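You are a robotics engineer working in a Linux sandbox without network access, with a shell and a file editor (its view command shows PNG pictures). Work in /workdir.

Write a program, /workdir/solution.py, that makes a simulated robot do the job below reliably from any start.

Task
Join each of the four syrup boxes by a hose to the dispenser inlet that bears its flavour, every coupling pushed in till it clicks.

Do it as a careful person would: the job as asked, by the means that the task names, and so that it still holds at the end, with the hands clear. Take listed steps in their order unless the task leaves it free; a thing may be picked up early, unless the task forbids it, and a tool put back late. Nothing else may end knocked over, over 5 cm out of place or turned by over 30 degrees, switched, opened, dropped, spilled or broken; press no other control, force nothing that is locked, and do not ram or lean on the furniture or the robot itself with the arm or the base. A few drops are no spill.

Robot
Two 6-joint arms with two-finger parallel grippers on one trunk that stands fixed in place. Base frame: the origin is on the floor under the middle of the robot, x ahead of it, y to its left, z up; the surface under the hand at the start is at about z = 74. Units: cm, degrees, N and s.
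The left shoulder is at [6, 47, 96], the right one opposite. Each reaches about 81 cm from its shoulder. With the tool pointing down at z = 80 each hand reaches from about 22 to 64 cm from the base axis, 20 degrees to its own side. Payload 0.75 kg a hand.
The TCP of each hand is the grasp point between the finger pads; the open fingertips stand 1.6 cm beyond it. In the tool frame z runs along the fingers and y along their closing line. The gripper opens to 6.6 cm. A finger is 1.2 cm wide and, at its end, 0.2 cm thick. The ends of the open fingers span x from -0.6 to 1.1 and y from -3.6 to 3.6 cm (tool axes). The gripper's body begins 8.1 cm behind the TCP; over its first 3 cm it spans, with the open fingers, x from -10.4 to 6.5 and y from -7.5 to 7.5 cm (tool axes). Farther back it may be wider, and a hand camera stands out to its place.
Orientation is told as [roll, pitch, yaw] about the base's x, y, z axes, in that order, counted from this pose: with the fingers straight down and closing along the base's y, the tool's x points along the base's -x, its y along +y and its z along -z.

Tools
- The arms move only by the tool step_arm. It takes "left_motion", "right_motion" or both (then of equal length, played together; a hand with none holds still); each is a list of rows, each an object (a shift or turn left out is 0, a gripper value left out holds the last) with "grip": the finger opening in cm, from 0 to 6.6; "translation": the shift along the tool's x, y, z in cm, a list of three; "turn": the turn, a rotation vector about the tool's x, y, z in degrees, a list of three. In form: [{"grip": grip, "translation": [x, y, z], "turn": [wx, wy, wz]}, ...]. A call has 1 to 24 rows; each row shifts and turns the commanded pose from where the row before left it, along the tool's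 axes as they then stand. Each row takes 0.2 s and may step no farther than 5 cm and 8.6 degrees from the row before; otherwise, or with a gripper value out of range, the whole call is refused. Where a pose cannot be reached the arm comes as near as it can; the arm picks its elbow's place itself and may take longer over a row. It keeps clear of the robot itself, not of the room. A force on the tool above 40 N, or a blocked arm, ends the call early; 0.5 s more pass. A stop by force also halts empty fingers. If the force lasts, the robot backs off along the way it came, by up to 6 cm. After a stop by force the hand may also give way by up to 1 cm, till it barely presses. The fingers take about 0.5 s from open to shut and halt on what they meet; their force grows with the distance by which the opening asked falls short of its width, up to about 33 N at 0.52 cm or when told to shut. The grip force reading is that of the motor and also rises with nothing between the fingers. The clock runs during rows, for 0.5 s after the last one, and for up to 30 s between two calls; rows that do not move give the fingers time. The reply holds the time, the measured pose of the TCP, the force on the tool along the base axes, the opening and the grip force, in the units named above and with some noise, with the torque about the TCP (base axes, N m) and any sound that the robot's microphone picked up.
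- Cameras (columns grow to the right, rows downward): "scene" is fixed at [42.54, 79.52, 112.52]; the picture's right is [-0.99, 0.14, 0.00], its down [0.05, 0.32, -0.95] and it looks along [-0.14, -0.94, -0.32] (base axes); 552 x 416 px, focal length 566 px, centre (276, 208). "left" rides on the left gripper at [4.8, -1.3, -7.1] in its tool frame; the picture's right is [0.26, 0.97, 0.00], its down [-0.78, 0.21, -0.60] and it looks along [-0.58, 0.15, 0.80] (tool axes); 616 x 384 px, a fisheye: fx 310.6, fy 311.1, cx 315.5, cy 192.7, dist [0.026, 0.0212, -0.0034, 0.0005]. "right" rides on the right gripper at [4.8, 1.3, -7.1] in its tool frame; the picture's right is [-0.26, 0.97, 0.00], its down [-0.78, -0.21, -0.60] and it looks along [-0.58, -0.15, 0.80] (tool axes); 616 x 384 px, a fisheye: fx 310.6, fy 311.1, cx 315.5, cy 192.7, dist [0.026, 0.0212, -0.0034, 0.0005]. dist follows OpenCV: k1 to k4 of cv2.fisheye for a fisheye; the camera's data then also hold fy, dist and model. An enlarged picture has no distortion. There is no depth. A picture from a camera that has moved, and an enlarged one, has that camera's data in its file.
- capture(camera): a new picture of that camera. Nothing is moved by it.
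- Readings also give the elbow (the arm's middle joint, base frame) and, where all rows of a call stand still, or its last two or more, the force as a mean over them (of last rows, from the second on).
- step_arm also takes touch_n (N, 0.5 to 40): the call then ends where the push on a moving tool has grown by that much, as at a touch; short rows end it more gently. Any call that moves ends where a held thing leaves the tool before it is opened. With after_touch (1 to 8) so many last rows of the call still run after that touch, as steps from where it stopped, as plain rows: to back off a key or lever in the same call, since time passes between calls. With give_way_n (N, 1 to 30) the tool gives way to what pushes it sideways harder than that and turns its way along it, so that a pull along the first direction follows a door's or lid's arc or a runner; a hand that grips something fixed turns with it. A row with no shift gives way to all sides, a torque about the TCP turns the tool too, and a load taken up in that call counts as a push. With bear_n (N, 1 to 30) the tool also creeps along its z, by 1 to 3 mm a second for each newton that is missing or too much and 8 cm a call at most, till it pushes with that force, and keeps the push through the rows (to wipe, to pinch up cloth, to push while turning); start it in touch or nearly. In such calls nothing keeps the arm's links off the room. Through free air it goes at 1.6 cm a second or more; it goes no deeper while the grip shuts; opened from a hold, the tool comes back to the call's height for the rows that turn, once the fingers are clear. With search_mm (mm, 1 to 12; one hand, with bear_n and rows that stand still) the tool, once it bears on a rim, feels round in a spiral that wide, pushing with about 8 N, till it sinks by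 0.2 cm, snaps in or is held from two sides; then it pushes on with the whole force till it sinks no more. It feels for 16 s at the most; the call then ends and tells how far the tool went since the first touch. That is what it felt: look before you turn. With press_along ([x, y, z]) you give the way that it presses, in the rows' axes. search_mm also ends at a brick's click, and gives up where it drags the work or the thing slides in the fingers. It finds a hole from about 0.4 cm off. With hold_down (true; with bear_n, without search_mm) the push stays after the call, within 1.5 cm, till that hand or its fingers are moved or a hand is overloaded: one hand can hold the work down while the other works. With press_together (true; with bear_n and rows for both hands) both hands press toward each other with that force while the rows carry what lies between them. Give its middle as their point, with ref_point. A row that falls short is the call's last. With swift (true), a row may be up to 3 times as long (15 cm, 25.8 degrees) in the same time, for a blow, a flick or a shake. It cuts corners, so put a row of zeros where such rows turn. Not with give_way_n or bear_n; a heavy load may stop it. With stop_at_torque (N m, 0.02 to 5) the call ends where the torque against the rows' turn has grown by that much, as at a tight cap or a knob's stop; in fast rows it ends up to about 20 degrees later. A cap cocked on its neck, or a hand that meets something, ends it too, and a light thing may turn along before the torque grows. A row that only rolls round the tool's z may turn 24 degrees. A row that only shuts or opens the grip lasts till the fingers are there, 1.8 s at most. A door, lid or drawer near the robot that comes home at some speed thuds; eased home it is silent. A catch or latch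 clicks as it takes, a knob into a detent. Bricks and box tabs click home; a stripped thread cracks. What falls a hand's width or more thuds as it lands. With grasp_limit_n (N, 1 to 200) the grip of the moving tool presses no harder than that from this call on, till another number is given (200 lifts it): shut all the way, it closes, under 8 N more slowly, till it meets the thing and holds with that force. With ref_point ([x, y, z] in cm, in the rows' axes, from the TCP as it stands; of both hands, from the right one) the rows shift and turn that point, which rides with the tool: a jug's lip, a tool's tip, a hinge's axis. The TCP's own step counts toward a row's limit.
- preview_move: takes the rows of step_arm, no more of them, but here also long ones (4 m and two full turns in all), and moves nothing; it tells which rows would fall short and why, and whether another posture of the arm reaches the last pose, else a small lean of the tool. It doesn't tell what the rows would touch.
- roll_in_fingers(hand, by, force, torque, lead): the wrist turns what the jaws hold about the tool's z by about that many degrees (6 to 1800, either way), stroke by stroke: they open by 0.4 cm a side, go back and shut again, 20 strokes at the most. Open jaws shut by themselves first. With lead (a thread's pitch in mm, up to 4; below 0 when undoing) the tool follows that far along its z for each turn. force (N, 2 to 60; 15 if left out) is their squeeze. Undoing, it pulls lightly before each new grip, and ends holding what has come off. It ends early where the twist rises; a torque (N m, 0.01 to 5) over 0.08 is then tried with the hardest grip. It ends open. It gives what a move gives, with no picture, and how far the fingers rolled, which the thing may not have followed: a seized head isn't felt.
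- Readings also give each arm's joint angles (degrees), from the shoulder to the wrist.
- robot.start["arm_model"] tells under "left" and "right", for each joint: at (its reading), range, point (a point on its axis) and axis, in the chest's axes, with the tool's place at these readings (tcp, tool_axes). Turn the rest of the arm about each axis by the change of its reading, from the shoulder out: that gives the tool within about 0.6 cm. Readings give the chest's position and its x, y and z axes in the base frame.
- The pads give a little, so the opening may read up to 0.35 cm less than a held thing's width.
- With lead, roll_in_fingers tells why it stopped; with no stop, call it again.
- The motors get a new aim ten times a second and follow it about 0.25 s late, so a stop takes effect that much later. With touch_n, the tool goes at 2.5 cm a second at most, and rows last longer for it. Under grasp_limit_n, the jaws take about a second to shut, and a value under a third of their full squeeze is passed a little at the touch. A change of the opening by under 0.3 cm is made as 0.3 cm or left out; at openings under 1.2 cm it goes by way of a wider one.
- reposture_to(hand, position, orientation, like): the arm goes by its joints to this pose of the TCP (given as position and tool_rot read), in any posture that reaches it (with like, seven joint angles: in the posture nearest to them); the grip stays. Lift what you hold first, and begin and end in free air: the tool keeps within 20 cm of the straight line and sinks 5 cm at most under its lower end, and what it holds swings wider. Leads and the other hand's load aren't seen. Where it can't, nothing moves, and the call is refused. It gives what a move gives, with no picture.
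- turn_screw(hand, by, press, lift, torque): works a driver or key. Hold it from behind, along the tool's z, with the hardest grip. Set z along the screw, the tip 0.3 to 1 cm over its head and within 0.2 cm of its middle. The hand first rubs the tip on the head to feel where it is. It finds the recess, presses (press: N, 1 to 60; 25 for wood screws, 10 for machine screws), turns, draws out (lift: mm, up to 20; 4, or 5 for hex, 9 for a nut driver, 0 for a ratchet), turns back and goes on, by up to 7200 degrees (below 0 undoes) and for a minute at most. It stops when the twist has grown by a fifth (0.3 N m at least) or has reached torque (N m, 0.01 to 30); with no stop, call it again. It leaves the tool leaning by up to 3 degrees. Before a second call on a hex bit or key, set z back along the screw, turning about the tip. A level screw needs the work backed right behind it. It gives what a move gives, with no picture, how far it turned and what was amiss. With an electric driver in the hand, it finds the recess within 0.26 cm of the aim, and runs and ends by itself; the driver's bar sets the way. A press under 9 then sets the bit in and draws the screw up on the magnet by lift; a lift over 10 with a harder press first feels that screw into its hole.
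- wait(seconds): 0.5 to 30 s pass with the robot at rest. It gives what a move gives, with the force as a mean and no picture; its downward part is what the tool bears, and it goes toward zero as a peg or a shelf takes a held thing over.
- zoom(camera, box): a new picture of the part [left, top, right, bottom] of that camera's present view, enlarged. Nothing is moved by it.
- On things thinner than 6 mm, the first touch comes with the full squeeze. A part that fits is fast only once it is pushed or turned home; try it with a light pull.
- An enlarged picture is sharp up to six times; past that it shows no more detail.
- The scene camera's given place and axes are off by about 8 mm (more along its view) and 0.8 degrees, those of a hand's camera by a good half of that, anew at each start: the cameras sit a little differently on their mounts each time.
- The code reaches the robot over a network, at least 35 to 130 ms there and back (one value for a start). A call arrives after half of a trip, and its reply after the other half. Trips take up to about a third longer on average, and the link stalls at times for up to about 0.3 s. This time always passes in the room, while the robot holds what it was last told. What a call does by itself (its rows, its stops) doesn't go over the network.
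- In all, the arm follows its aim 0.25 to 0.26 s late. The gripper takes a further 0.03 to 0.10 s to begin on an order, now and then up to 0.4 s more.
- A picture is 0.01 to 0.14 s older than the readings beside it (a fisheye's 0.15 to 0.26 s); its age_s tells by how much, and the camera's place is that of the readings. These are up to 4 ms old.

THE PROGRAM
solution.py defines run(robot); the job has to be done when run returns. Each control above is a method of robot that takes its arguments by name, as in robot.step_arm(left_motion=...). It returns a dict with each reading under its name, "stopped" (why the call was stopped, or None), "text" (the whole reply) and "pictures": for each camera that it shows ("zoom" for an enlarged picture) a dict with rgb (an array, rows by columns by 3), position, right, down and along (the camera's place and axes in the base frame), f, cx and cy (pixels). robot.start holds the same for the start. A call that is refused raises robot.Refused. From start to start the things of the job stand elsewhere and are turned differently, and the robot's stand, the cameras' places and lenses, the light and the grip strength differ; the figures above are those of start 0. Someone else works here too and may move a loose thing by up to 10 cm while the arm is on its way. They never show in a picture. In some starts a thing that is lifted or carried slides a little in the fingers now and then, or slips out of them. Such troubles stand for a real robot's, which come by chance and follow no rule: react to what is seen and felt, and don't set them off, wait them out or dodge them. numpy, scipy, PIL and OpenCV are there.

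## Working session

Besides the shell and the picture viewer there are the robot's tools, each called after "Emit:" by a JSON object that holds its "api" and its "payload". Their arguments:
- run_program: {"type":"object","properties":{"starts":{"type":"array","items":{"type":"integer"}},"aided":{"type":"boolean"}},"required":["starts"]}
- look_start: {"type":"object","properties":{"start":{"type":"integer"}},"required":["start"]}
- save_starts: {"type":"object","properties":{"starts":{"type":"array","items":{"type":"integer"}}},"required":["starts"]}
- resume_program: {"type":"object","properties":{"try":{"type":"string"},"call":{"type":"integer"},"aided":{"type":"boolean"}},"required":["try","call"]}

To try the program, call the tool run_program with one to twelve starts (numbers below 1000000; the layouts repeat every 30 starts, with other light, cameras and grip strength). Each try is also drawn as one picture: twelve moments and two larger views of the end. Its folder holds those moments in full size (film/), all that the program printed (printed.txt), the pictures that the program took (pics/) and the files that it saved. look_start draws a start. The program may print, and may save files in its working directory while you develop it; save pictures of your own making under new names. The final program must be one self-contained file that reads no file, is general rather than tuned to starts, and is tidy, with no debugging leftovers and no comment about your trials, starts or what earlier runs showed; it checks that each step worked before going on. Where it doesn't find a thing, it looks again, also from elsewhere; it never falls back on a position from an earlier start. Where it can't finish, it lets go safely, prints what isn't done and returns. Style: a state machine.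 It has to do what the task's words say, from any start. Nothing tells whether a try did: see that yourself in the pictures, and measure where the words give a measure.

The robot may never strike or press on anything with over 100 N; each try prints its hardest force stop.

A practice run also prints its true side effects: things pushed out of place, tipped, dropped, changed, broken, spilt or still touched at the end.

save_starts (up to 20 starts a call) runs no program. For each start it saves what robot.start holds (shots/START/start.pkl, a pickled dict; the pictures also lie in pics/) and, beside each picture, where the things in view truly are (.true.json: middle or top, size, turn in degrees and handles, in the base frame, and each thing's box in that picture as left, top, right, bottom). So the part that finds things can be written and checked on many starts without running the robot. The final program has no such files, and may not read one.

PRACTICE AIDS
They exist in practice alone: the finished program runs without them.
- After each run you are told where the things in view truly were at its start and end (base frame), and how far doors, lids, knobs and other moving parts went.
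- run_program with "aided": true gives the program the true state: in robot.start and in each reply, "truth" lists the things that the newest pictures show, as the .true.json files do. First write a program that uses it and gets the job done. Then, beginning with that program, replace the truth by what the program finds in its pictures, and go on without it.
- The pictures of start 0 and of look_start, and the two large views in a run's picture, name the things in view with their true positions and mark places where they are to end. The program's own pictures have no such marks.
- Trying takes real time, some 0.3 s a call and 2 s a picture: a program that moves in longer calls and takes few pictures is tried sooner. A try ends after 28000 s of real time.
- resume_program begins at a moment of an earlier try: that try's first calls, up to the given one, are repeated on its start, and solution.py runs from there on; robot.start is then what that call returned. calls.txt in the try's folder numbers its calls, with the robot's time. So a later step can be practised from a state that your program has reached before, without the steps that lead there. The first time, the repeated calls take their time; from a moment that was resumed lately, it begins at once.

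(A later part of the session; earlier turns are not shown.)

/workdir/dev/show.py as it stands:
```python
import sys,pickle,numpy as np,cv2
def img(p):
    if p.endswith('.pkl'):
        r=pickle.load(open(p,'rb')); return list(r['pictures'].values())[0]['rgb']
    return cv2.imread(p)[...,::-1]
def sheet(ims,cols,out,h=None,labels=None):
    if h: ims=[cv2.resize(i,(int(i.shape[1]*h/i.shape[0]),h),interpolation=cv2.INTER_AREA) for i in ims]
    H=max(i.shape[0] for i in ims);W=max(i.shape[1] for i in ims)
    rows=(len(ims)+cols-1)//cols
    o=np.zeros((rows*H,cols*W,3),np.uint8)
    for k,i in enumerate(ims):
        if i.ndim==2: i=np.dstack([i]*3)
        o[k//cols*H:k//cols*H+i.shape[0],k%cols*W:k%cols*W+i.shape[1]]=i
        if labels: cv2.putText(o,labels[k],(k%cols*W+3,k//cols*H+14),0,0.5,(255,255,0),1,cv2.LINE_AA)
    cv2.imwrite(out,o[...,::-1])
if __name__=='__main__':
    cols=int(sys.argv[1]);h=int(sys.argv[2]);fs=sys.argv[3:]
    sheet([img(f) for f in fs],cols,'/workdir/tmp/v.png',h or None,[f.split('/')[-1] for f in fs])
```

Emit:
{"api": "run_program", "payload": {"starts": [0,14,8,22,3,27]}}

```text
start 0: the program ran to its end; ended at 487 s after 343 calls; force stops 0; side effects: none; picture: runs/027_start0/film.png
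truly, at the start (base frame, cm): syrup hose middle [36.1, 21.2, 74.5]; hose coupling middle [31.9, 5.6, 74.9], turned 175.0 degrees; hose coupling middle [38.3, 5.2, 74.9], turned 173.0 degrees; syrup hose middle [46.3, 24.6, 74.5]; hose coupling middle [43.7, 8.7, 74.9], turned -179.0 degrees; hose coupling middle [50.1, 8.9, 74.9], turned 179.0 degrees; syrup hose middle [41.1, -32.2, 74.5]; hose coupling middle [33.7, -17.9, 74.9], turned -165.0 degrees; hose coupling middle [39.8, -16.1, 74.9], turned -166.0 degrees; syrup hose middle [50.7, -34.6, 74.5]; hose coupling middle [45.0, -19.5, 74.9], turned -171.0 degrees; hose coupling middle [51.3, -18.4, 74.9], turned -173.0 degrees; drip mat middle [45.8, -4.6, 74.2], turned -91.0 degrees; mint syrup box middle [66.0, -24.5, 79.7], turned -89.0 degrees; grape syrup box middle [67.9, 15.0, 79.7], turned -90.0 degrees; peach syrup box middle [67.0, -40.4, 79.7], turned -98.0 degrees
truly, at the end (base frame, cm): syrup hose middle [37.4, 22.0, 74.5]; hose coupling middle [33.7, 6.4, 74.9], turned 0.0 degrees; hose coupling middle [38.8, 6.2, 74.9], turned -10.0 degrees; syrup hose middle [34.8, 16.7, 75.3]; hose coupling middle [35.8, -7.4, 74.9], turned -165.0 degrees; hose coupling middle [53.7, 29.2, 78.2], turned 89.0 degrees; syrup hose middle [41.1, -32.2, 74.5]; hose coupling middle [33.7, -17.9, 74.9], turned -165.0 degrees; hose coupling middle [39.8, -16.1, 74.9], turned -166.0 degrees; syrup hose middle [50.7, -34.6, 74.5]; hose coupling middle [45.0, -19.5, 74.9], turned -171.0 degrees; hose coupling middle [51.3, -18.4, 74.9], turned -173.0 degrees
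rounds 100 setbacks 6 plugged 1
Not done: no coupling has clicked into the lemon inlet.
Not done: no coupling has clicked into the grape box.
Not done: no coupling has clicked into the grape inlet.
Not done: no coupling has clicked into the mint box.
Not done: no coupling has clicked into the mint inlet.
Not done: no coupling has clicked into the peach box.
Not done: no coupling has clicked into the peach inlet.

start 14: the program ran to its end; ended at 787 s after 592 calls; force stops 0; side effects: none; picture: runs/027_start14/film.png
truly, at the start (base frame, cm): syrup hose middle [32.7, 28.3, 74.8]; hose coupling middle [28.6, 13.7, 74.9], turned 180.0 degrees; hose coupling middle [34.1, 11.5, 75.0], turned -151.0 degrees; syrup hose middle [37.8, 24.6, 74.5]; hose coupling middle [41.7, 8.9, 74.9], turned 24.0 degrees; hose coupling middle [47.4, 11.7, 74.9], turned -156.0 degrees; syrup hose middle [33.8, -31.3, 74.7]; hose coupling middle [27.4, -16.8, 74.9], turned 13.0 degrees; hose coupling middle [32.9, -15.0, 74.9], turned 13.0 degrees; syrup hose middle [41.8, -29.2, 74.5]; hose coupling middle [40.1, -13.2, 74.9], turned 177.0 degrees; hose coupling middle [46.4, -13.7, 74.9], turned 173.0 degrees; drip mat middle [40.3, -1.2, 74.2], turned -90.0 degrees; grape syrup box middle [62.9, 20.0, 79.7], turned -90.0 degrees; syrup dispenser middle [62.9, 0.0, 89.0], turned -90.0 degrees; lemon syrup box middle [61.6, 33.0, 79.7], turned -92.0 degrees
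truly, at the end (base frame, cm): syrup hose middle [35.5, 16.9, 76.7]; hose coupling middle [49.8, 2.5, 78.2], turned -108.0 degrees; hose coupling middle [48.7, 33.4, 78.2], turned -98.0 degrees; syrup hose middle [36.9, 9.9, 76.5]; hose coupling middle [49.9, 20.3, 78.2], turned 95.0 degrees; hose coupling middle [49.8, -2.4, 78.2], turned 90.0 degrees; syrup hose middle [26.8, -28.0, 74.4]; hose coupling middle [24.2, -12.1, 74.9], turned -12.0 degrees; hose coupling middle [33.0, -12.5, 74.9], turned 175.0 degrees; syrup hose middle [34.5, -20.4, 77.2]; hose coupling middle [49.9, -7.5, 78.2], turned -91.0 degrees; hose coupling middle [47.8, -33.8, 78.2], turned 85.0 degrees; peach syrup box middle [60.8, -34.7, 79.7], turned -94.0 degrees; lemon syrup box middle [61.7, 33.0, 79.7], turned -92.0 degrees
rounds 100 setbacks 6 plugged 6
Not done: no coupling has clicked into the mint box.
Not done: no coupling has clicked into the mint inlet.

start 8: the program ran to its end; ended at 624 s after 493 calls; force stops 0; side effects: none; picture: runs/027_start8/film.png
truly, at the start (base frame, cm): syrup hose middle [26.9, 20.6, 74.5]; hose coupling middle [27.8, 4.5, 74.9], turned -166.0 degrees; hose coupling middle [34.0, 6.1, 74.9], turned -167.0 degrees; syrup hose middle [41.2, 25.2, 74.5]; hose coupling middle [39.6, 9.2, 74.9], turned -176.0 degrees; hose coupling middle [45.9, 9.8, 74.9], turned -178.0 degrees; syrup hose middle [29.5, -36.1, 74.5]; hose coupling middle [28.2, -20.1, 74.9], turned 172.0 degrees; hose coupling middle [34.6, -20.8, 74.9], turned 171.0 degrees; syrup hose middle [45.9, -29.9, 74.5]; hose coupling middle [40.3, -15.6, 74.9], turned -160.0 degrees; hose coupling middle [46.2, -13.3, 74.9], turned -163.0 degrees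; drip mat middle [40.2, -4.2, 74.2], turned -89.0 degrees; mint syrup box middle [61.5, -25.1, 79.7], turned -93.0 degrees; grape syrup box middle [60.4, 15.4, 79.7], turned -88.0 degrees; syrup dispenser middle [62.9, -5.0, 89.0], turned -90.0 degrees
truly, at the end (base frame, cm): syrup hose middle [35.3, 11.3, 76.8]; hose coupling middle [49.9, -2.5, 78.2], turned 102.0 degrees; hose coupling middle [47.9, 28.9, 78.2], turned 109.0 degrees; syrup hose middle [35.6, 3.8, 76.5]; hose coupling middle [47.3, 15.0, 78.2], turned 99.0 degrees; hose coupling middle [49.8, -7.4, 78.2], turned -92.0 degrees; syrup hose middle [33.7, -24.6, 76.4]; hose coupling middle [49.8, -12.5, 78.2], turned -89.0 degrees; hose coupling middle [46.5, -38.4, 78.2], turned -92.0 degrees; syrup hose middle [45.9, -29.9, 74.5]; hose coupling middle [40.2, -15.6, 74.9], turned -159.0 degrees; hose coupling middle [46.3, -13.3, 74.9], turned -160.0 degrees; peach syrup box middle [59.6, -39.1, 79.7], turned -93.0 degrees; lemon syrup box middle [61.0, 29.5, 79.7], turned -88.0 degrees; mint syrup box middle [61.5, -25.1, 79.7], turned -93.0 degrees
rounds 100 setbacks 6 plugged 6
Not done: no coupling has clicked into the mint box.
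Not done: no coupling has clicked into the mint inlet.

start 22: the program ran to its end; ended at 856 s after 649 calls; force stops 0; side effects: none; picture: runs/027_start22/film.png
truly, at the start (base frame, cm): syrup hose middle [40.3, 31.7, 74.5]; hose coupling middle [32.7, 17.4, 74.9], turned 162.0 degrees; hose coupling middle [38.8, 15.6, 74.9], turned 160.0 degrees; syrup hose middle [50.8, 29.9, 74.5]; hose coupling middle [45.5, 14.7, 74.9], turned 171.0 degrees; hose coupling middle [51.9, 13.8, 74.9], turned 169.0 degrees; syrup hose middle [44.3, -35.4, 74.7]; hose coupling middle [40.6, -19.7, 74.9], turned 2.0 degrees; hose coupling middle [46.9, -19.5, 74.9], turned 2.0 degrees; syrup hose middle [46.9, -27.1, 74.5]; hose coupling middle [44.0, -11.2, 74.9], turned 177.0 degrees; hose coupling middle [50.4, -11.4, 74.9], turned 178.0 degrees; drip mat middle [45.2, -0.9, 74.2], turned -84.0 degrees; mint syrup box middle [65.9, -19.6, 79.7], turned -92.0 degrees; grape syrup box middle [67.9, 20.0, 79.7], turned -90.0 degrees; lemon syrup box middle [67.2, 34.8, 79.7], turned -83.0 degrees
truly, at the end (base frame, cm): syrup hose middle [40.1, 8.8, 76.3]; hose coupling middle [54.9, -2.5, 78.2], turned -91.0 degrees; hose coupling middle [55.0, 20.0, 78.2], turned -91.0 degrees; syrup hose middle [41.1, 18.0, 77.5]; hose coupling middle [54.9, 2.5, 78.2], turned 80.0 degrees; hose coupling middle [54.3, 33.2, 78.2], turned 98.0 degrees; syrup hose middle [40.4, -20.0, 78.8]; hose coupling middle [55.0, -7.5, 78.2], turned -89.0 degrees; hose coupling middle [54.9, -33.4, 78.2], turned -91.0 degrees; syrup hose middle [36.8, -13.5, 77.2]; hose coupling middle [41.3, 4.8, 75.2], turned 154.0 degrees; hose coupling middle [52.8, -19.2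, 78.2], turned 87.0 degrees
rounds 100 setbacks 6 plugged 7
Not done: no coupling has clicked into the mint inlet.

start 3: the program ran to its end; ended at 687 s after 493 calls; force stops 0; side effects: sl hose1 a on the floor; sl hose1 b on the floor; picture: runs/027_start3/film.png
truly, at the start (base frame, cm): syrup hose middle [31.1, 27.1, 75.0]; hose coupling middle [29.2, 11.9, 75.0], turned -171.0 degrees; hose coupling middle [35.4, 11.8, 74.9], turned -166.0 degrees; syrup hose middle [38.1, 25.9, 75.4]; hose coupling middle [49.8, 15.9, 74.9], turned 44.0 degrees; hose coupling middle [53.1, 20.9, 75.0], turned 53.0 degrees; syrup hose middle [46.1, -28.8, 74.5]; hose coupling middle [33.9, -18.2, 74.9], turned -144.0 degrees; hose coupling middle [39.0, -14.3, 74.9], turned -143.0 degrees; syrup hose middle [52.0, -28.3, 77.9]; hose coupling middle [45.8, -14.8, 74.9], turned 15.0 degrees; hose coupling middle [52.0, -13.1, 74.9], turned 13.0 degrees; drip mat middle [44.1, -3.4, 74.2], turned -88.0 degrees; grape syrup box middle [66.3, 14.1, 79.7], turned -90.0 degrees; mint syrup box middle [67.1, -23.7, 79.7], turned -89.0 degrees; syrup dispenser middle [67.9, -5.0, 89.0], turned -90.0 degrees
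truly, at the end (base frame, cm): syrup hose middle [21.5, 2.6, 5.5]; hose coupling middle [23.7, 16.5, 1.6], turned -101.0 degrees; hose coupling middle [20.5, 17.7, 1.7], turned -68.0 degrees; syrup hose middle [32.7, 24.8, 67.3]; hose coupling middle [52.7, 28.5, 78.2], turned 89.0 degrees; hose coupling middle [30.1, 23.9, 43.0], turned 103.0 degrees; syrup hose middle [46.1, -28.8, 74.5]; hose coupling middle [33.7, -18.3, 74.9], turned 37.0 degrees; hose coupling middle [39.0, -14.3, 74.9], turned -142.0 degrees; syrup hose middle [41.3, 4.0, 76.6]; hose coupling middle [54.9, -2.5, 78.2], turned 89.0 degrees; hose coupling middle [53.3, 14.2, 78.2], turned 90.0 degrees; lemon syrup box middle [65.1, 32.6, 79.7], turned -72.0 degrees; peach syrup box middle [65.3, -40.5, 79.7], turned -96.0 degrees
rounds 100 setbacks 6 plugged 3
Not done: no coupling has clicked into the grape inlet.
Not done: no coupling has clicked into the mint box.
Not done: no coupling has clicked into the mint inlet.
Not done: no coupling has clicked into the peach box.
Not done: no coupling has clicked into the peach inlet.

start 27: the program ran to its end; ended at 741 s after 560 calls; force stops 0; side effects: none; picture: runs/027_start27/film.png
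truly, at the start (base frame, cm): syrup hose middle [37.4, 38.1, 74.7]; hose coupling middle [28.0, 24.6, 74.9], turned 154.0 degrees; hose coupling middle [34.0, 22.7, 74.9], turned -34.0 degrees; syrup hose middle [45.3, 40.3, 74.7]; hose coupling middle [38.9, 25.7, 74.9], turned -10.0 degrees; hose coupling middle [45.1, 23.9, 74.9], turned -10.0 degrees; syrup hose middle [34.2, -18.7, 74.5]; hose coupling middle [29.0, -3.5, 74.9], turned -173.0 degrees; hose coupling middle [34.8, -2.6, 74.9], turned -175.0 degrees; syrup hose middle [46.8, -18.9, 74.5]; hose coupling middle [41.8, -3.5, 74.9], turned -171.0 degrees; hose coupling middle [48.0, -2.9, 74.9], turned 4.0 degrees; lemon syrup box middle [60.6, 44.0, 79.7], turned -89.0 degrees; grape syrup box middle [61.5, 30.3, 79.7], turned -87.0 degrees; drip mat middle [38.7, 9.6, 74.2], turned -97.0 degrees; syrup dispenser middle [62.9, 10.0, 89.0], turned -90.0 degrees
truly, at the end (base frame, cm): syrup hose middle [35.0, 27.5, 76.4]; hose coupling middle [49.8, 12.5, 78.2], turned -96.0 degrees; hose coupling middle [47.6, 43.6, 78.2], turned -128.0 degrees; syrup hose middle [34.2, 18.4, 76.2]; hose coupling middle [49.8, 7.5, 78.2], turned 90.0 degrees; hose coupling middle [48.5, 29.7, 78.2], turned 94.0 degrees; syrup hose middle [32.8, -15.5, 75.5]; hose coupling middle [44.1, 0.1, 74.9], turned 128.0 degrees; hose coupling middle [49.9, -23.5, 78.2], turned 85.0 degrees; syrup hose middle [24.5, -11.7, 73.7]; hose coupling middle [36.0, 0.4, 75.0], turned 156.0 degrees; hose coupling middle [24.2, 5.2, 75.0], turned 175.0 degrees; lemon syrup box middle [60.6, 44.0, 79.7], turned -89.0 degrees; grape syrup box middle [61.5, 30.3, 79.7], turned -87.0 degrees; drip mat middle [38.7, 9.6, 74.2],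 turned -97.0 degrees
rounds 100 setbacks 6 plugged 5
Not done: no coupling has clicked into the mint box.
Not done: no coupling has clicked into the mint inlet.
Not done: no coupling has clicked into the peach inlet.
```

```bash
cd /workdir; cat > dev/sum.py <<'EOF'
"""sum.py RUNPREFIX : one line a round"""
import sys,glob,re
for d in sorted(glob.glob(f'/workdir/runs/{sys.argv[1]}*')):
    print('==',d.split('/')[-1]); row=''; tgt=''; n=0; f=''
    for l in open(d+'/log.txt'):
        l=l.rstrip(); k=l.split('#')[-1]
        if l.startswith('  ends'):
            c=[float(x) for x in re.findall(r'(-?[\d.]+)@',l)]; tgt='m%.0f '%(c[1]-c[0]) if len(c)>1 else 'm- '
        if l.startswith('  target'): tgt=''.join(w[0] for w in re.findall(r"'(\w+)'",l)[:2])+' '+tgt
        if l.startswith('  plan'):
            g=re.search(r'place=([\d.]+), tilt=(\d+), roll=(-?\d+), opening=([\d.]+), backward=(\w)',l).groups()
            row+=f" | {tgt}{l.split()[2][0].upper()}"+('' if 'carry' in l else ' shift')+(' ?' if 'doubtful' in l else '')+('' if g[0]=='3.3' and g[4]=='F' else f' p{g[0]}'+'b'*(g[4]=='T')); tgt=''; n=0
        if l.startswith('   str'): n+=1; f=l.split()[1]
        if l.startswith('PLUGGED'): row+=f' OK({n},{f})'
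        if l.startswith('SETBACK'): row+=' !!'+tgt+' '.join(w for w in l.split()[1:-1] if w not in('the','is','a','to','be'))[:44]+' #'+k; tgt=''
    print(row)
EOF
python3 dev/sum.py 027; for d in runs/027*; do echo $d $(ls -l --time-style=+%T $d/s*.pkl | awk '{print $6}' | sed -n '1p;$p'); done
```

```text
== 027_start0
 | lb L OK(9,14) | li m13 L shift | li m16 L shift | li m17 R !!pick finger has come down on something #39 | li m18 R p2.9 !!pick finger has come down on something #44 | li m17 R p3.9 !!pick finger has come down on something #49 | li m16 L shift p4.1 | li m19 R !!pick finger has come down on something #59 | li m24 R p2.9 !!pick finger has come down on something #64 | li m20 R p3.9 !!pick finger has come down on something #69
== 027_start14
 | lb L OK(8,12) | li m22 L !!pick stopped in row 3 (left hand): held thin #26 | li m22 L p3.9 OK(7,12) | gb L OK(11,14) | gi m18 L shift | gi m9 L !!carry coupling cannot seen between fingers #80 | gi m2 L shift ? | gi m4 L OK(10,14) | pb R OK(9,14) | pi m6 R !!pick finger has come down on something #132 | pi m9 R p3.9 OK(8,14) | mb R !!pick pose out of reach #155 | mb R p2.9 !!pick pose out of reach #158 | mb R p3.9 !!pick pose out of reach #161
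== 027_start22
 | lb L OK(11,14) | li m7 L OK(8,14) | gb L OK(14,14) | gi m15 R OK(9,14) | pb R OK(9,14) | pi m28 R OK(10,14) | mb R OK(7,12) | mi m23 R shift | mi m25 R shift | mi m2 R shift ? p6.6 !!pick coupling not where it was #177 | mi m2 R shift ? p6.6 !!pick coupling not where it was #181 | mi m0 L !!pick coupling not where it was #185 | mi m0 L p3.9 !!pick coupling not where it was #189 | mi m3 R shift p6.6 !!pick coupling not where it was #193 | mi m4 R shift p6.6 !!pick coupling not where it was #197
== 027_start27
 | lb L OK(9,14) | li m4 L !!carry coupling cannot seen between fingers #30 | li m4 L OK(11,14) | gb L OK(8,12) | gi m18 L OK(7,12) | pb R OK(10,14) | pi m41 R !!pick pose out of reach #115 | pi m0 R shift ? | pi m7 R p2.9 !!pick pose out of reach #123 | pi m11 R p2.9 !!pick pose out of reach #126 | pi m6 R shift p2.2 | pi m1 R shift ? | pi m11 L !!pick finger has come down on something #141 | pi m8 L p2.9 !!carry stopped in row 16 (left hand): held th #146
== 027_start3
 | lb L OK(7,12) | li m7 L shift | li m0 R shift ? | li m14 R !!carry fingers are too near tip #40 | li m14 R !!insert socket lost from sight #57 | li m7 R !!insert socket lost from sight #73 | li m14 R OK(8,14) | gb R shift | gb L OK(8,14) | gi m1 R shift ? p6.6 !!pick coupling not where it was #123 | gi m2 R shift ? p6.6 !!pick coupling not where it was #127 | gi m3 R !!pick coupling not where it was #131
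== 027_start8
 | lb L OK(7,12) | li m36 R OK(7,12) | gb L OK(10,14) | gi m17 L shift | gi m17 R OK(9,14) | pb R OK(10,14) | pi m31 R OK(7,12) !!mb choose no coupling seen #132 !!mb choose no coupling seen #133 !!mb choose no coupling seen #134 !!mb choose no coupling seen #135 !!mb choose no coupling seen #136 !!mb choose no coupling seen #137
runs/027_start0 02:40:27 02:48:23
runs/027_start14 02:40:31 02:56:56
runs/027_start22 02:40:15 02:58:47
runs/027_start27 02:40:14 02:55:17
runs/027_start3 02:40:15 03:01:12
runs/027_start8 02:40:16 02:53:12
```

```bash
cd /workdir; grep -h -B1 "come down" runs/027*/log.txt | grep down | grep -v SETB | cut -c1-80; echo; grep -h -A0 "  down" runs/027*/log.txt | awk '{print $(NF-1)}' | tr -d ']' | tr '\n' ' '; echo; grep -h -B4 -A22 "^STOP" runs/027_start14/log.txt | grep -v -E "joint|elbow|chest|torque|grasp_f|^right_(pos|tool|force|open)" | cut -c1-260 | head -36;  grep -h "^STOP" -A30 runs/027_start27/log.txt | grep -E "STOP|reach|\] \[" | cut -c1-250
```

```text
  down [0.13 0.19 1.61] #39
  down [0.13 0.35 1.56] #44
  down [0.09 0.27 1.42] #49
  down [0.11 0.14 1.39] #59
  down [-0.1   0.24  1.33] #64
  down [0.03 0.36 1.47] #69
  down [0.05 0.29 1.32] #132
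  down [-0.07 -0.    1.05] #141

0.08 -- 0.01 -- -0.04 -- 1.61 -- 1.56 -- 1.42 -- -0.06 -- 1.39 -- 1.33 -- 1.47 -- 0.07 -- 0.63 -- -0.04 --  -- -0.01 -- -0.01 -- 0.14 -- 0.13 -- -0.11 -- 1.32 -- -0.08 -- -0.07 -- 0.01 -- 0.61 -- -0.04 -- -0.15 -- -0.17 -- -0.07 -- -0.11 -- -0.15 -- -0.18 -- -0.08 -- -0.16 -- -0.11 --  -- -0.05 -- -0.16 -- -0.14 -- -0.24 -- 1.05 -- 0.83 --  -- 0.02 -- 0.25 -- -0.11 -- 0.09 -- -0.06 -- -0.12 -- 0.41 -- -0.21 -- -0.24 -- -0.07 -- -0.09 -- -0.16 -- 0.45 -- 0.01 -- 0.05 
  lying [-0.08 -0.49  0.17] [-0.77  0.63  0.02] 0.87 #25
  lying [ 0.04  0.03 -0.05] [-0.77  0.63  0.02] 0.87 #26
  down [-0.21 -0.3   0.63] #26
  opening 1.39 #26
STOP left time: 119.6
left_position: [35.98, 17.63, 79.95]
left_tool_rot: [-19.7, -22.5, -31.8]
left_force: [0.9, 0.3, 0.8]
left_opening: 0.0
stopped in row 3 (left hand): the held thing left the tool; the commanded pose is now the measured one [35.98 17.63 79.95] [36.13 19.01 89.  ] #26
SETBACK pick stopped in row 3 (left hand): the held thing left the tool; the commanded pose is now the measured one #26
[120] release #26
--
  target ('mint', 'box') {('right', 25): np.float64(0.0), ('right', 35): np.float64(0.0)} #153
  plan 13.61 right L([24.36 -8.47 74.9 ] [-0.13 -0.99  0.  ]) Grasp(place=3.3, tilt=35, roll=0, opening=3.4, backward=False) carry  #153
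[689] pick #154
  above 0 0 [ 0.2 -0.2  0. ] 0.82 #154
STOP right time: 699.3
left_position: [30.25, 41.87, 103.61]
left_tool_rot: [0.0, 0.9, -0.2]
left_force: [0.1, -0.2, 0.0]
left_opening: 3.04
right hand out of reach, approached as far as the arm can: row 15 (row 15: the arm would meet the robot's body; short by 2.5 cm and 0.0 degrees)
SETBACK pick a pose is out of reach #155
[699] release #155
--
  target ('mint', 'box') {('right', 25): np.float64(0.0), ('right', 35): np.float64(0.0)} #156
  plan 16.87 right L([24.36 -8.97 74.9 ] [-0.13 -0.99  0.  ]) Grasp(place=2.9, tilt=35, roll=0, opening=3.4, backward=False) carry  #156
[715] pick #157
  above 0 0 [0.2 0.2 0. ] 0.81 #157
STOP right time: 725.0
left_position: [30.25, 41.87, 103.61]
left_tool_rot: [0.0, 0.9, -0.2]
left_force: [0.7, -0.8, 0.4]
left_opening: 3.04
right hand out of reach, approached as far as the arm can: row 14 (row 14: the arm would meet the robot's body; short by 2.1 cm and 0.0 degrees)
STOP right time: 462.2
right hand out of reach, approached as far as the arm can: row 16 (row 16: the arm would meet the robot's body; short by 1.1 cm and 0.0 degrees)
chest axes: [[1.0, 0.0, 0.0], [0.0, 1.0, 0.0], [0.0, 0.0, 1.0]] [27.45 -8.72 80.9 ] [27.34 -8.46 80.01] #115
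SETBACK pick a pose is out of reach #115
  plan 48.17 right L([48.6  -0.56 74.9 ] [-0. -1.  0.]) Grasp(place=3.3, tilt=0, roll=-18, opening=3.4, backward=False) put_down doubtful #116
STOP right time: 525.0
right hand out of reach, approached as far as the arm can: row 16 (row 16: the arm would meet the robot's body; short by 0.3 cm and 0.0 degrees)
chest axes: [[1.0, 0.0, 0.0], [0.0, 1.0, 0.0], [0.0, 0.0, 1.0]] [27.16 -7.59 81.08] [27.77 -7.82 79.9 ] #123
SETBACK pick a pose is out of reach #123
  plan 33.15 right L([33.51 -4.18 74.9 ] [-0.54 -0.84 -0.  ]) Grasp(place=2.9, tilt=35, roll=-18, opening=2.7, backward=False) carry  #124
STOP right time: 547.5
right hand out of reach, approached as far as the arm can: row 16 (row 16: the arm would meet the robot's body; short by 0.9 cm and 0.0 degrees)
chest axes: [[1.0, 0.0, 0.0], [0.0, 1.0, 0.0], [0.0, 0.0, 1.0]] [27.92 -7.97 80.95] [27.75 -8.13 79.9 ] #126
SETBACK pick a pose is out of reach #126
  plan 28.86 right L([33.03 -3.52 74.9 ] [-0.5  -0.87 -0.  ]) Grasp(place=2.2, tilt=25, roll=10, opening=2.7, backward=False) put_down  #127
STOP left time: 707.4
stopped in row 16 (left hand): the held thing left the tool; the commanded pose is now the measured one [42.46 -0.51 89.25] [46.07 -1.62 90.72] #146
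```

```bash
cd /workdir; R=runs/027_start; python3 dev/show.py 4 340 ${R}0/d0{21,26,31,36,39,51,56,59}_* ${R}14/d0{23,26,77,80}_* ${R}14/d1{29,32,54}_* ${R}27/d030*
```

```text
(no output)
```

View /workdir/tmp/v.png

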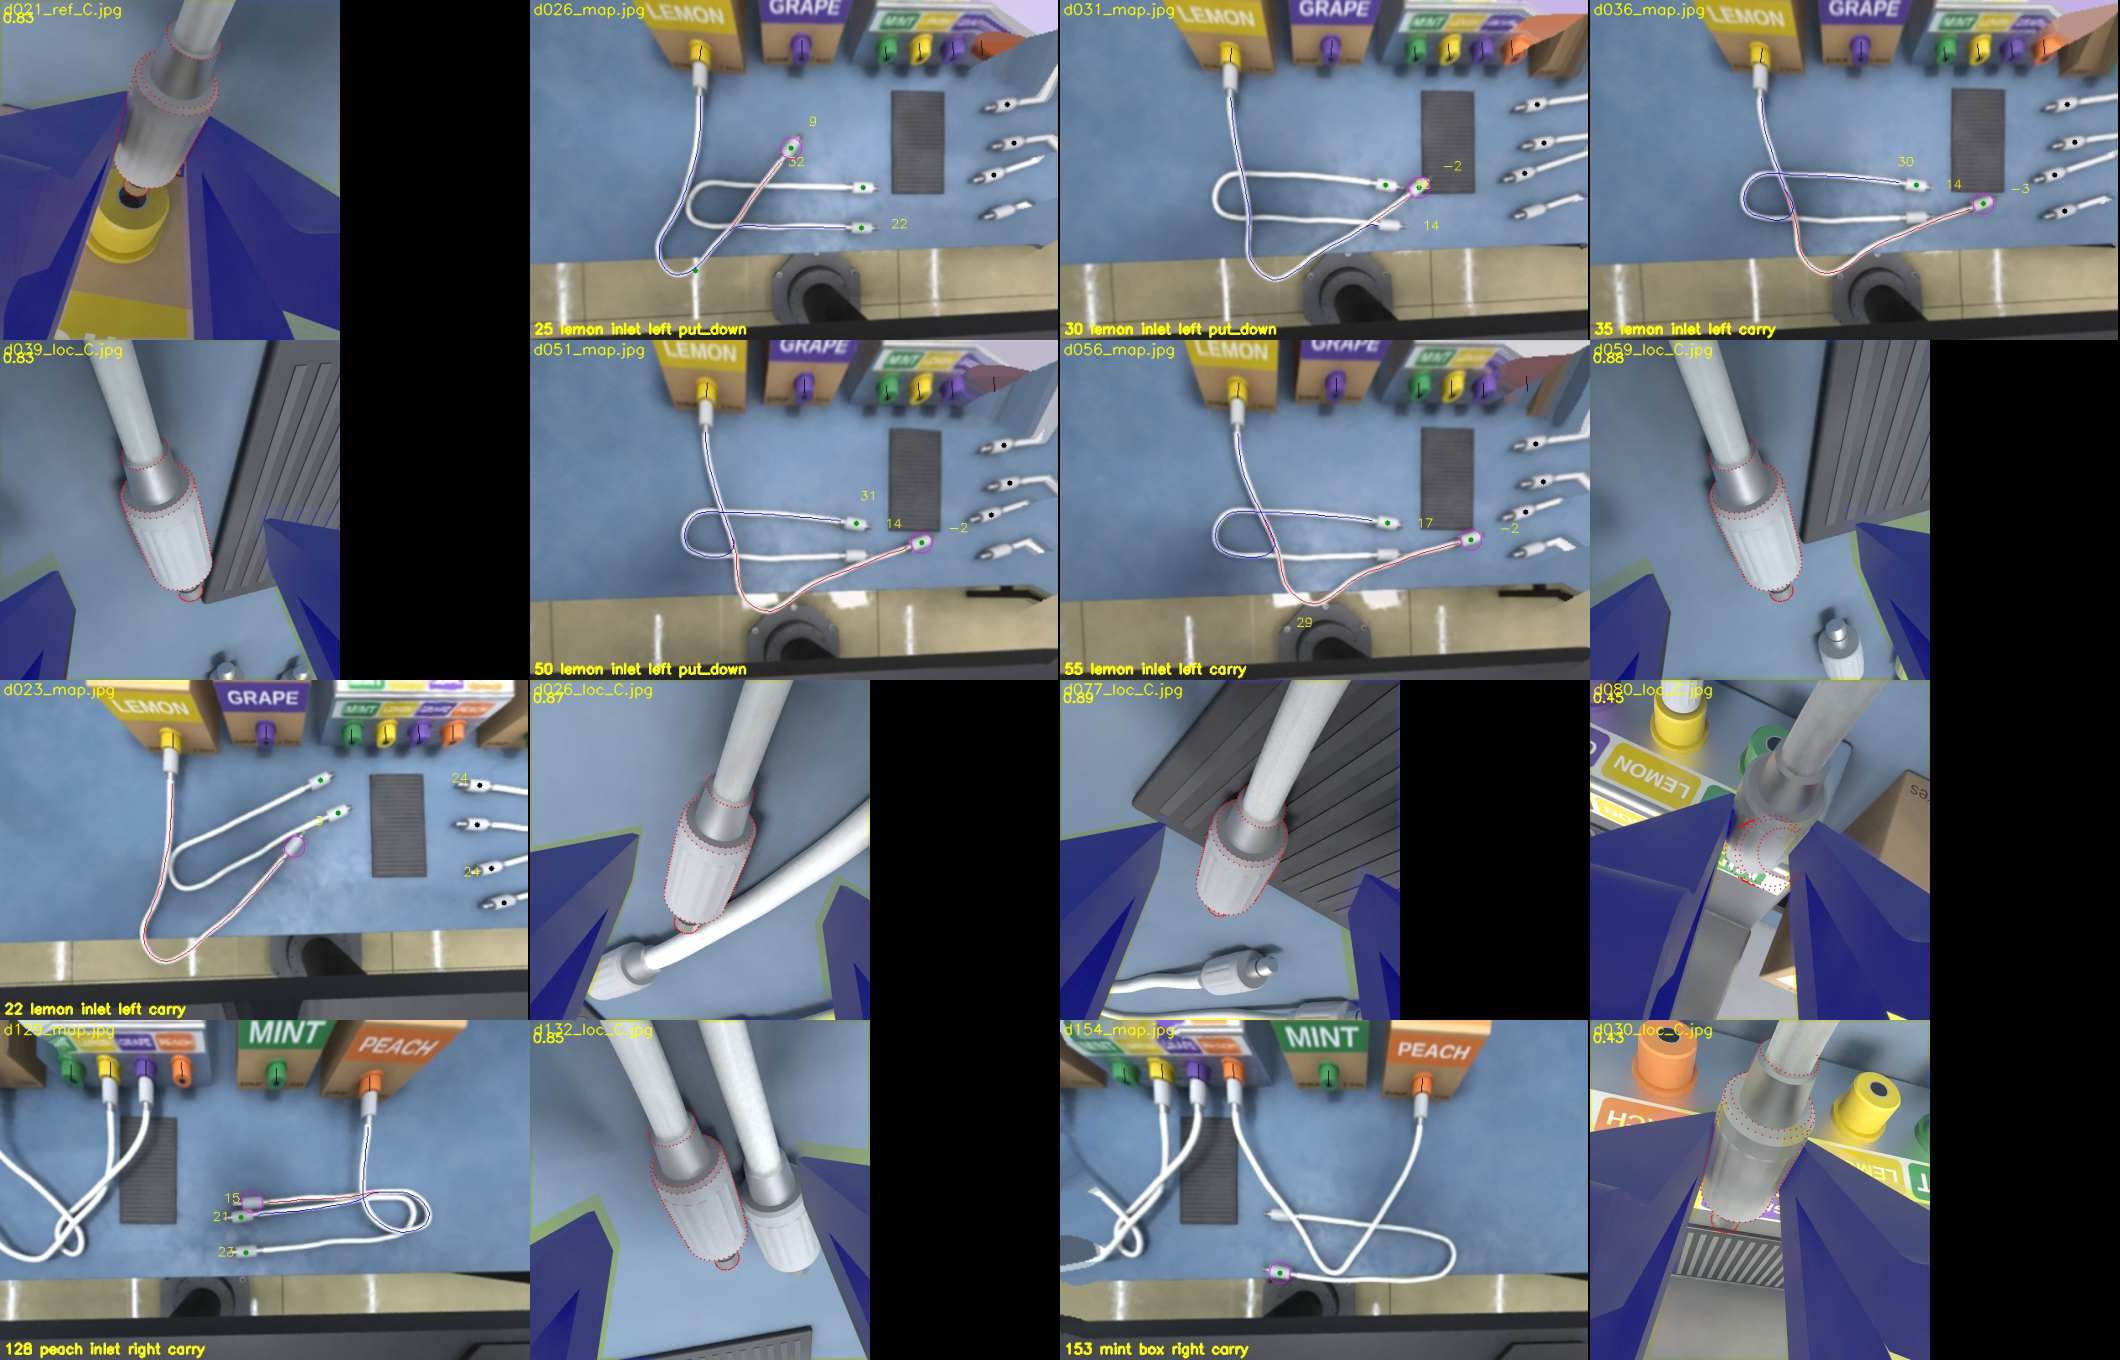

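```bash
cd /workdir; R=runs/027_start; python3 dev/show.py 4 330 ${R}22/d1{63,69,74}_map* ${R}22/d177* ${R}22/d18{3,5}_* ${R}3/d0{05,23,28,33}_map* $(ls ${R}3/*map* | sed -n '5p;8,11p') ${R}3/d057* $(ls ${R}8/*map* | tail -1); ls ${R}22/*map* ${R}3/*map* | sed 's/.*\/d//; s/_map.jpg//' | tr '\n' ' '
```

```text
005 023 045 085 107 125 147 165 170 175 179 183 187 191 195 199 201 005 023 028 033 042 059 075 096 101 121 125 129 133 135 [ WARN:0@0.009] global loadsave.cpp:275 findDecoder imread_('runs/027_start22/d163_map*'): can't open/read file: check file path/integrity
Traceback (most recent call last):
  File "/workdir/dev/show.py", line 18, in <module>
    sheet([img(f) for f in fs],cols,'/workdir/tmp/v.png',h or None,[f.split('/')[-1] for f in fs])
           ~~~^^^
  File "/workdir/dev/show.py", line 5, in img
    return cv2.imread(p)[...,::-1]
           ~~~~~~~~~~~~~^^^^^^^^^^
TypeError: 'NoneType' object is not subscriptable
```

View /workdir/tmp/v.png

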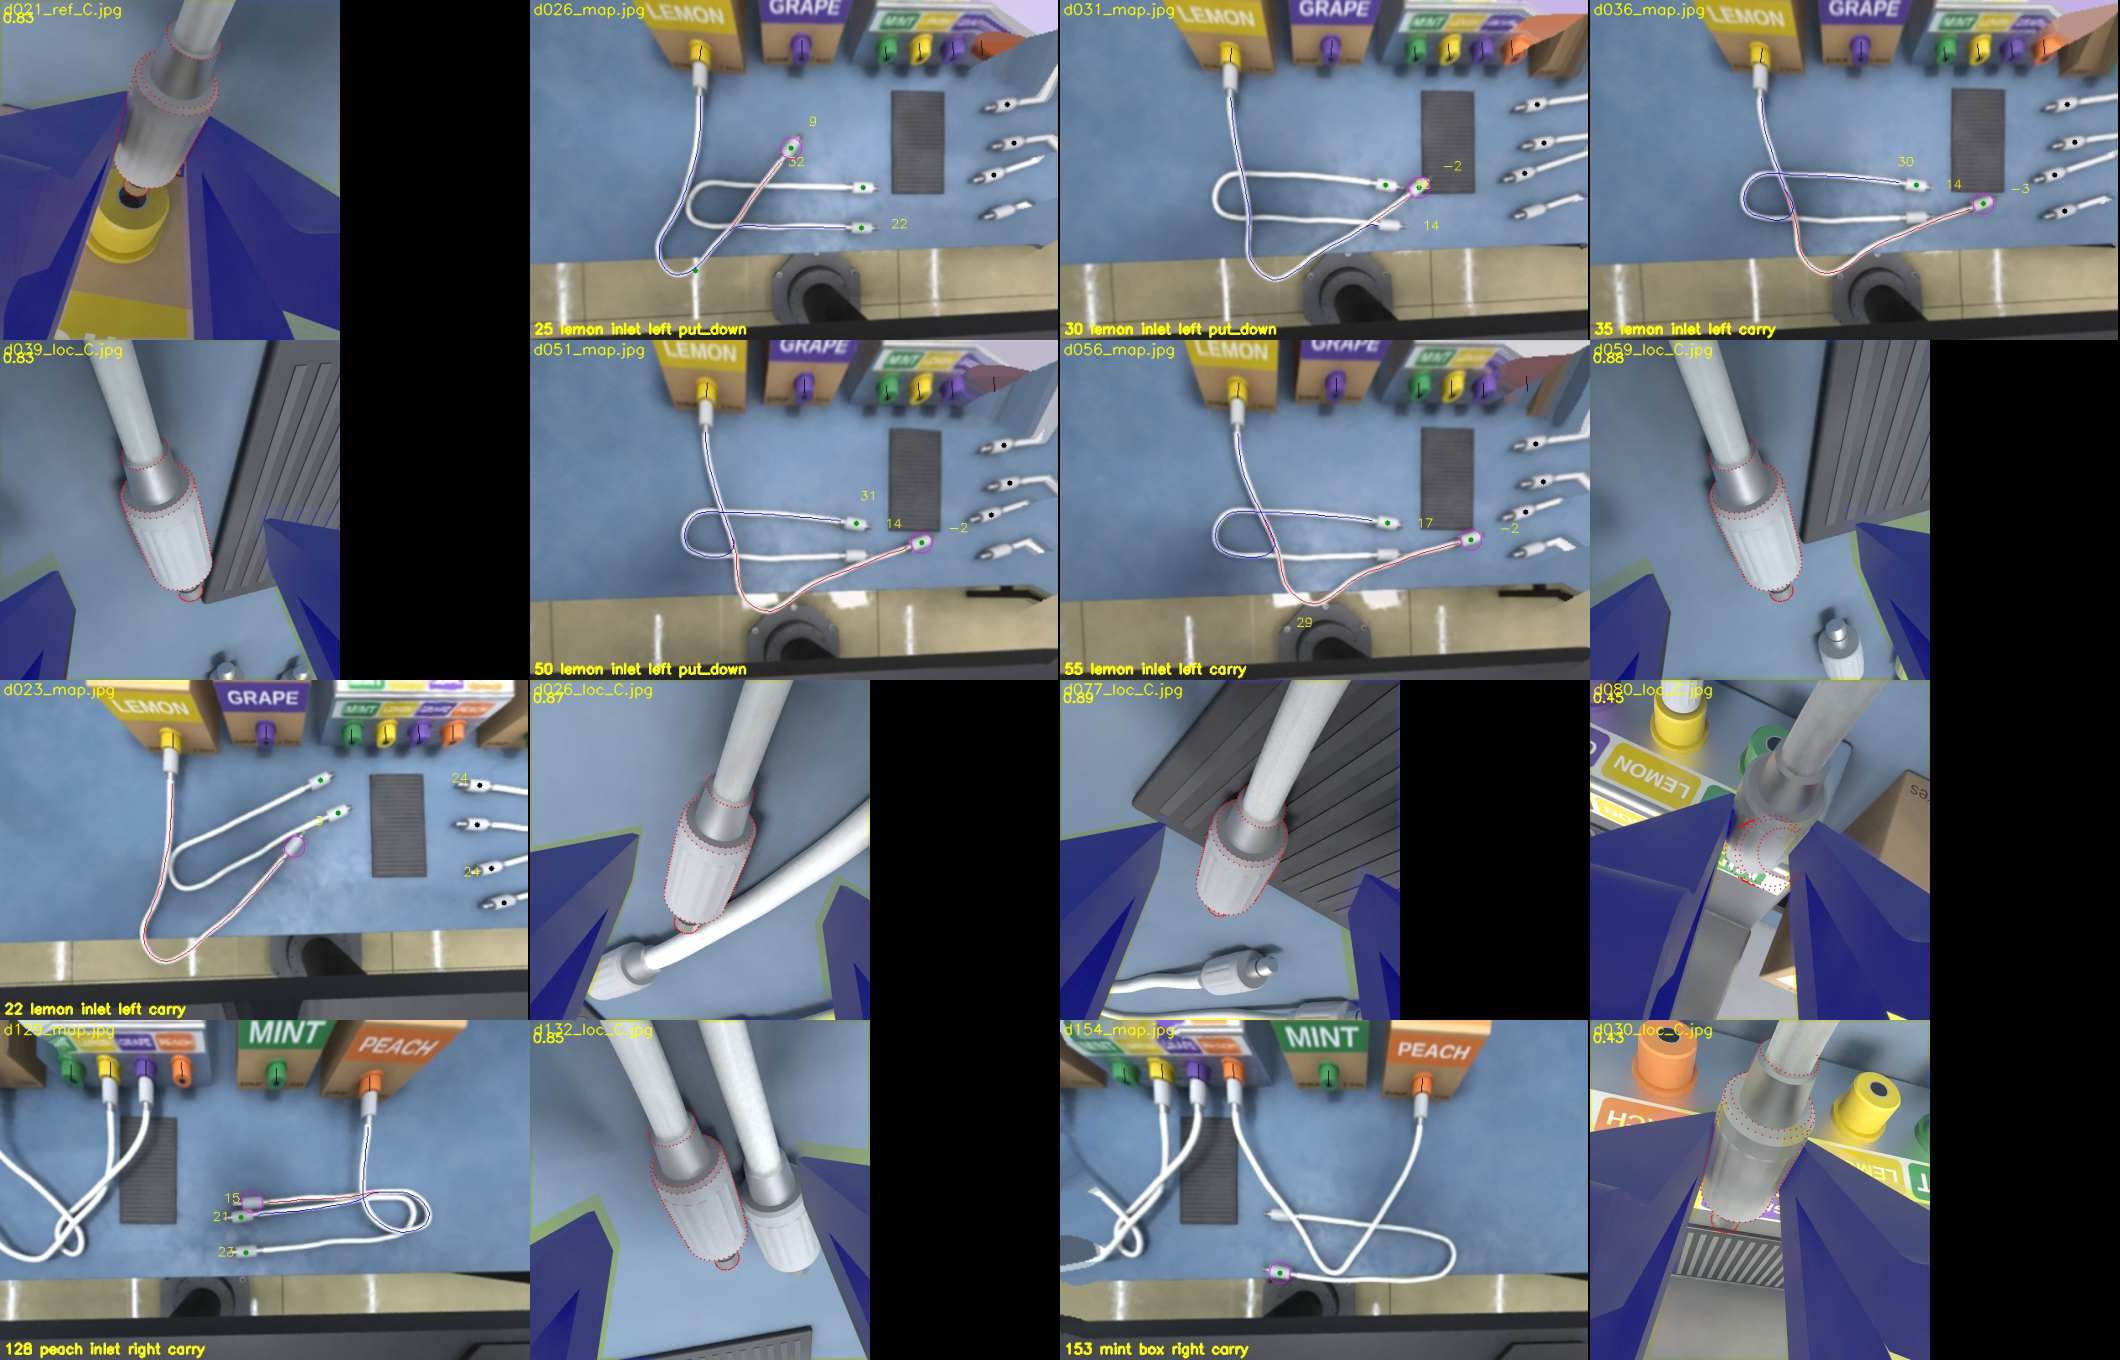

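```bash
cd /workdir; ls; ls dev dev/parts; wc -l dev/parts/*; cat dev/build.sh; ls runs | tail -20
```

```text
dev
pics
runs
shots
solution.py
start0
tmp
dev:
__pycache__
at.py
build.sh
cal0.py
dbg.py
errs.py
exp1.py
fit0.py
geo1.py
geo2.py
geo3.py
kin.py
lib.py
models0.py
off.py
parts
res.py
show.py
stiff.py
stiff2.py
stiff3.py
stiff4.py
sum.py
truecam.py

dev/parts:
a_head.py
b_vision.py
c_arm.py
d_map.py
e_plan.py
f_hand.py
g_job.py
  107 dev/parts/a_head.py
  259 dev/parts/b_vision.py
  164 dev/parts/c_arm.py
  201 dev/parts/d_map.py
  241 dev/parts/e_plan.py
  243 dev/parts/f_hand.py
  194 dev/parts/g_job.py
 1409 total
#!/bin/bash
# build.sh [extra files...] -> solution.py
cd /workdir; cat dev/parts/*.py "$@" > solution.py
019_start0
020_start0
021_start0
022_start0
023_start11
023_start3
024_start14
024_start22
024_start27
024_start3
024_start8
025_start0
025_start14
026_start0
027_start0
027_start14
027_start22
027_start27
027_start3
027_start8
```

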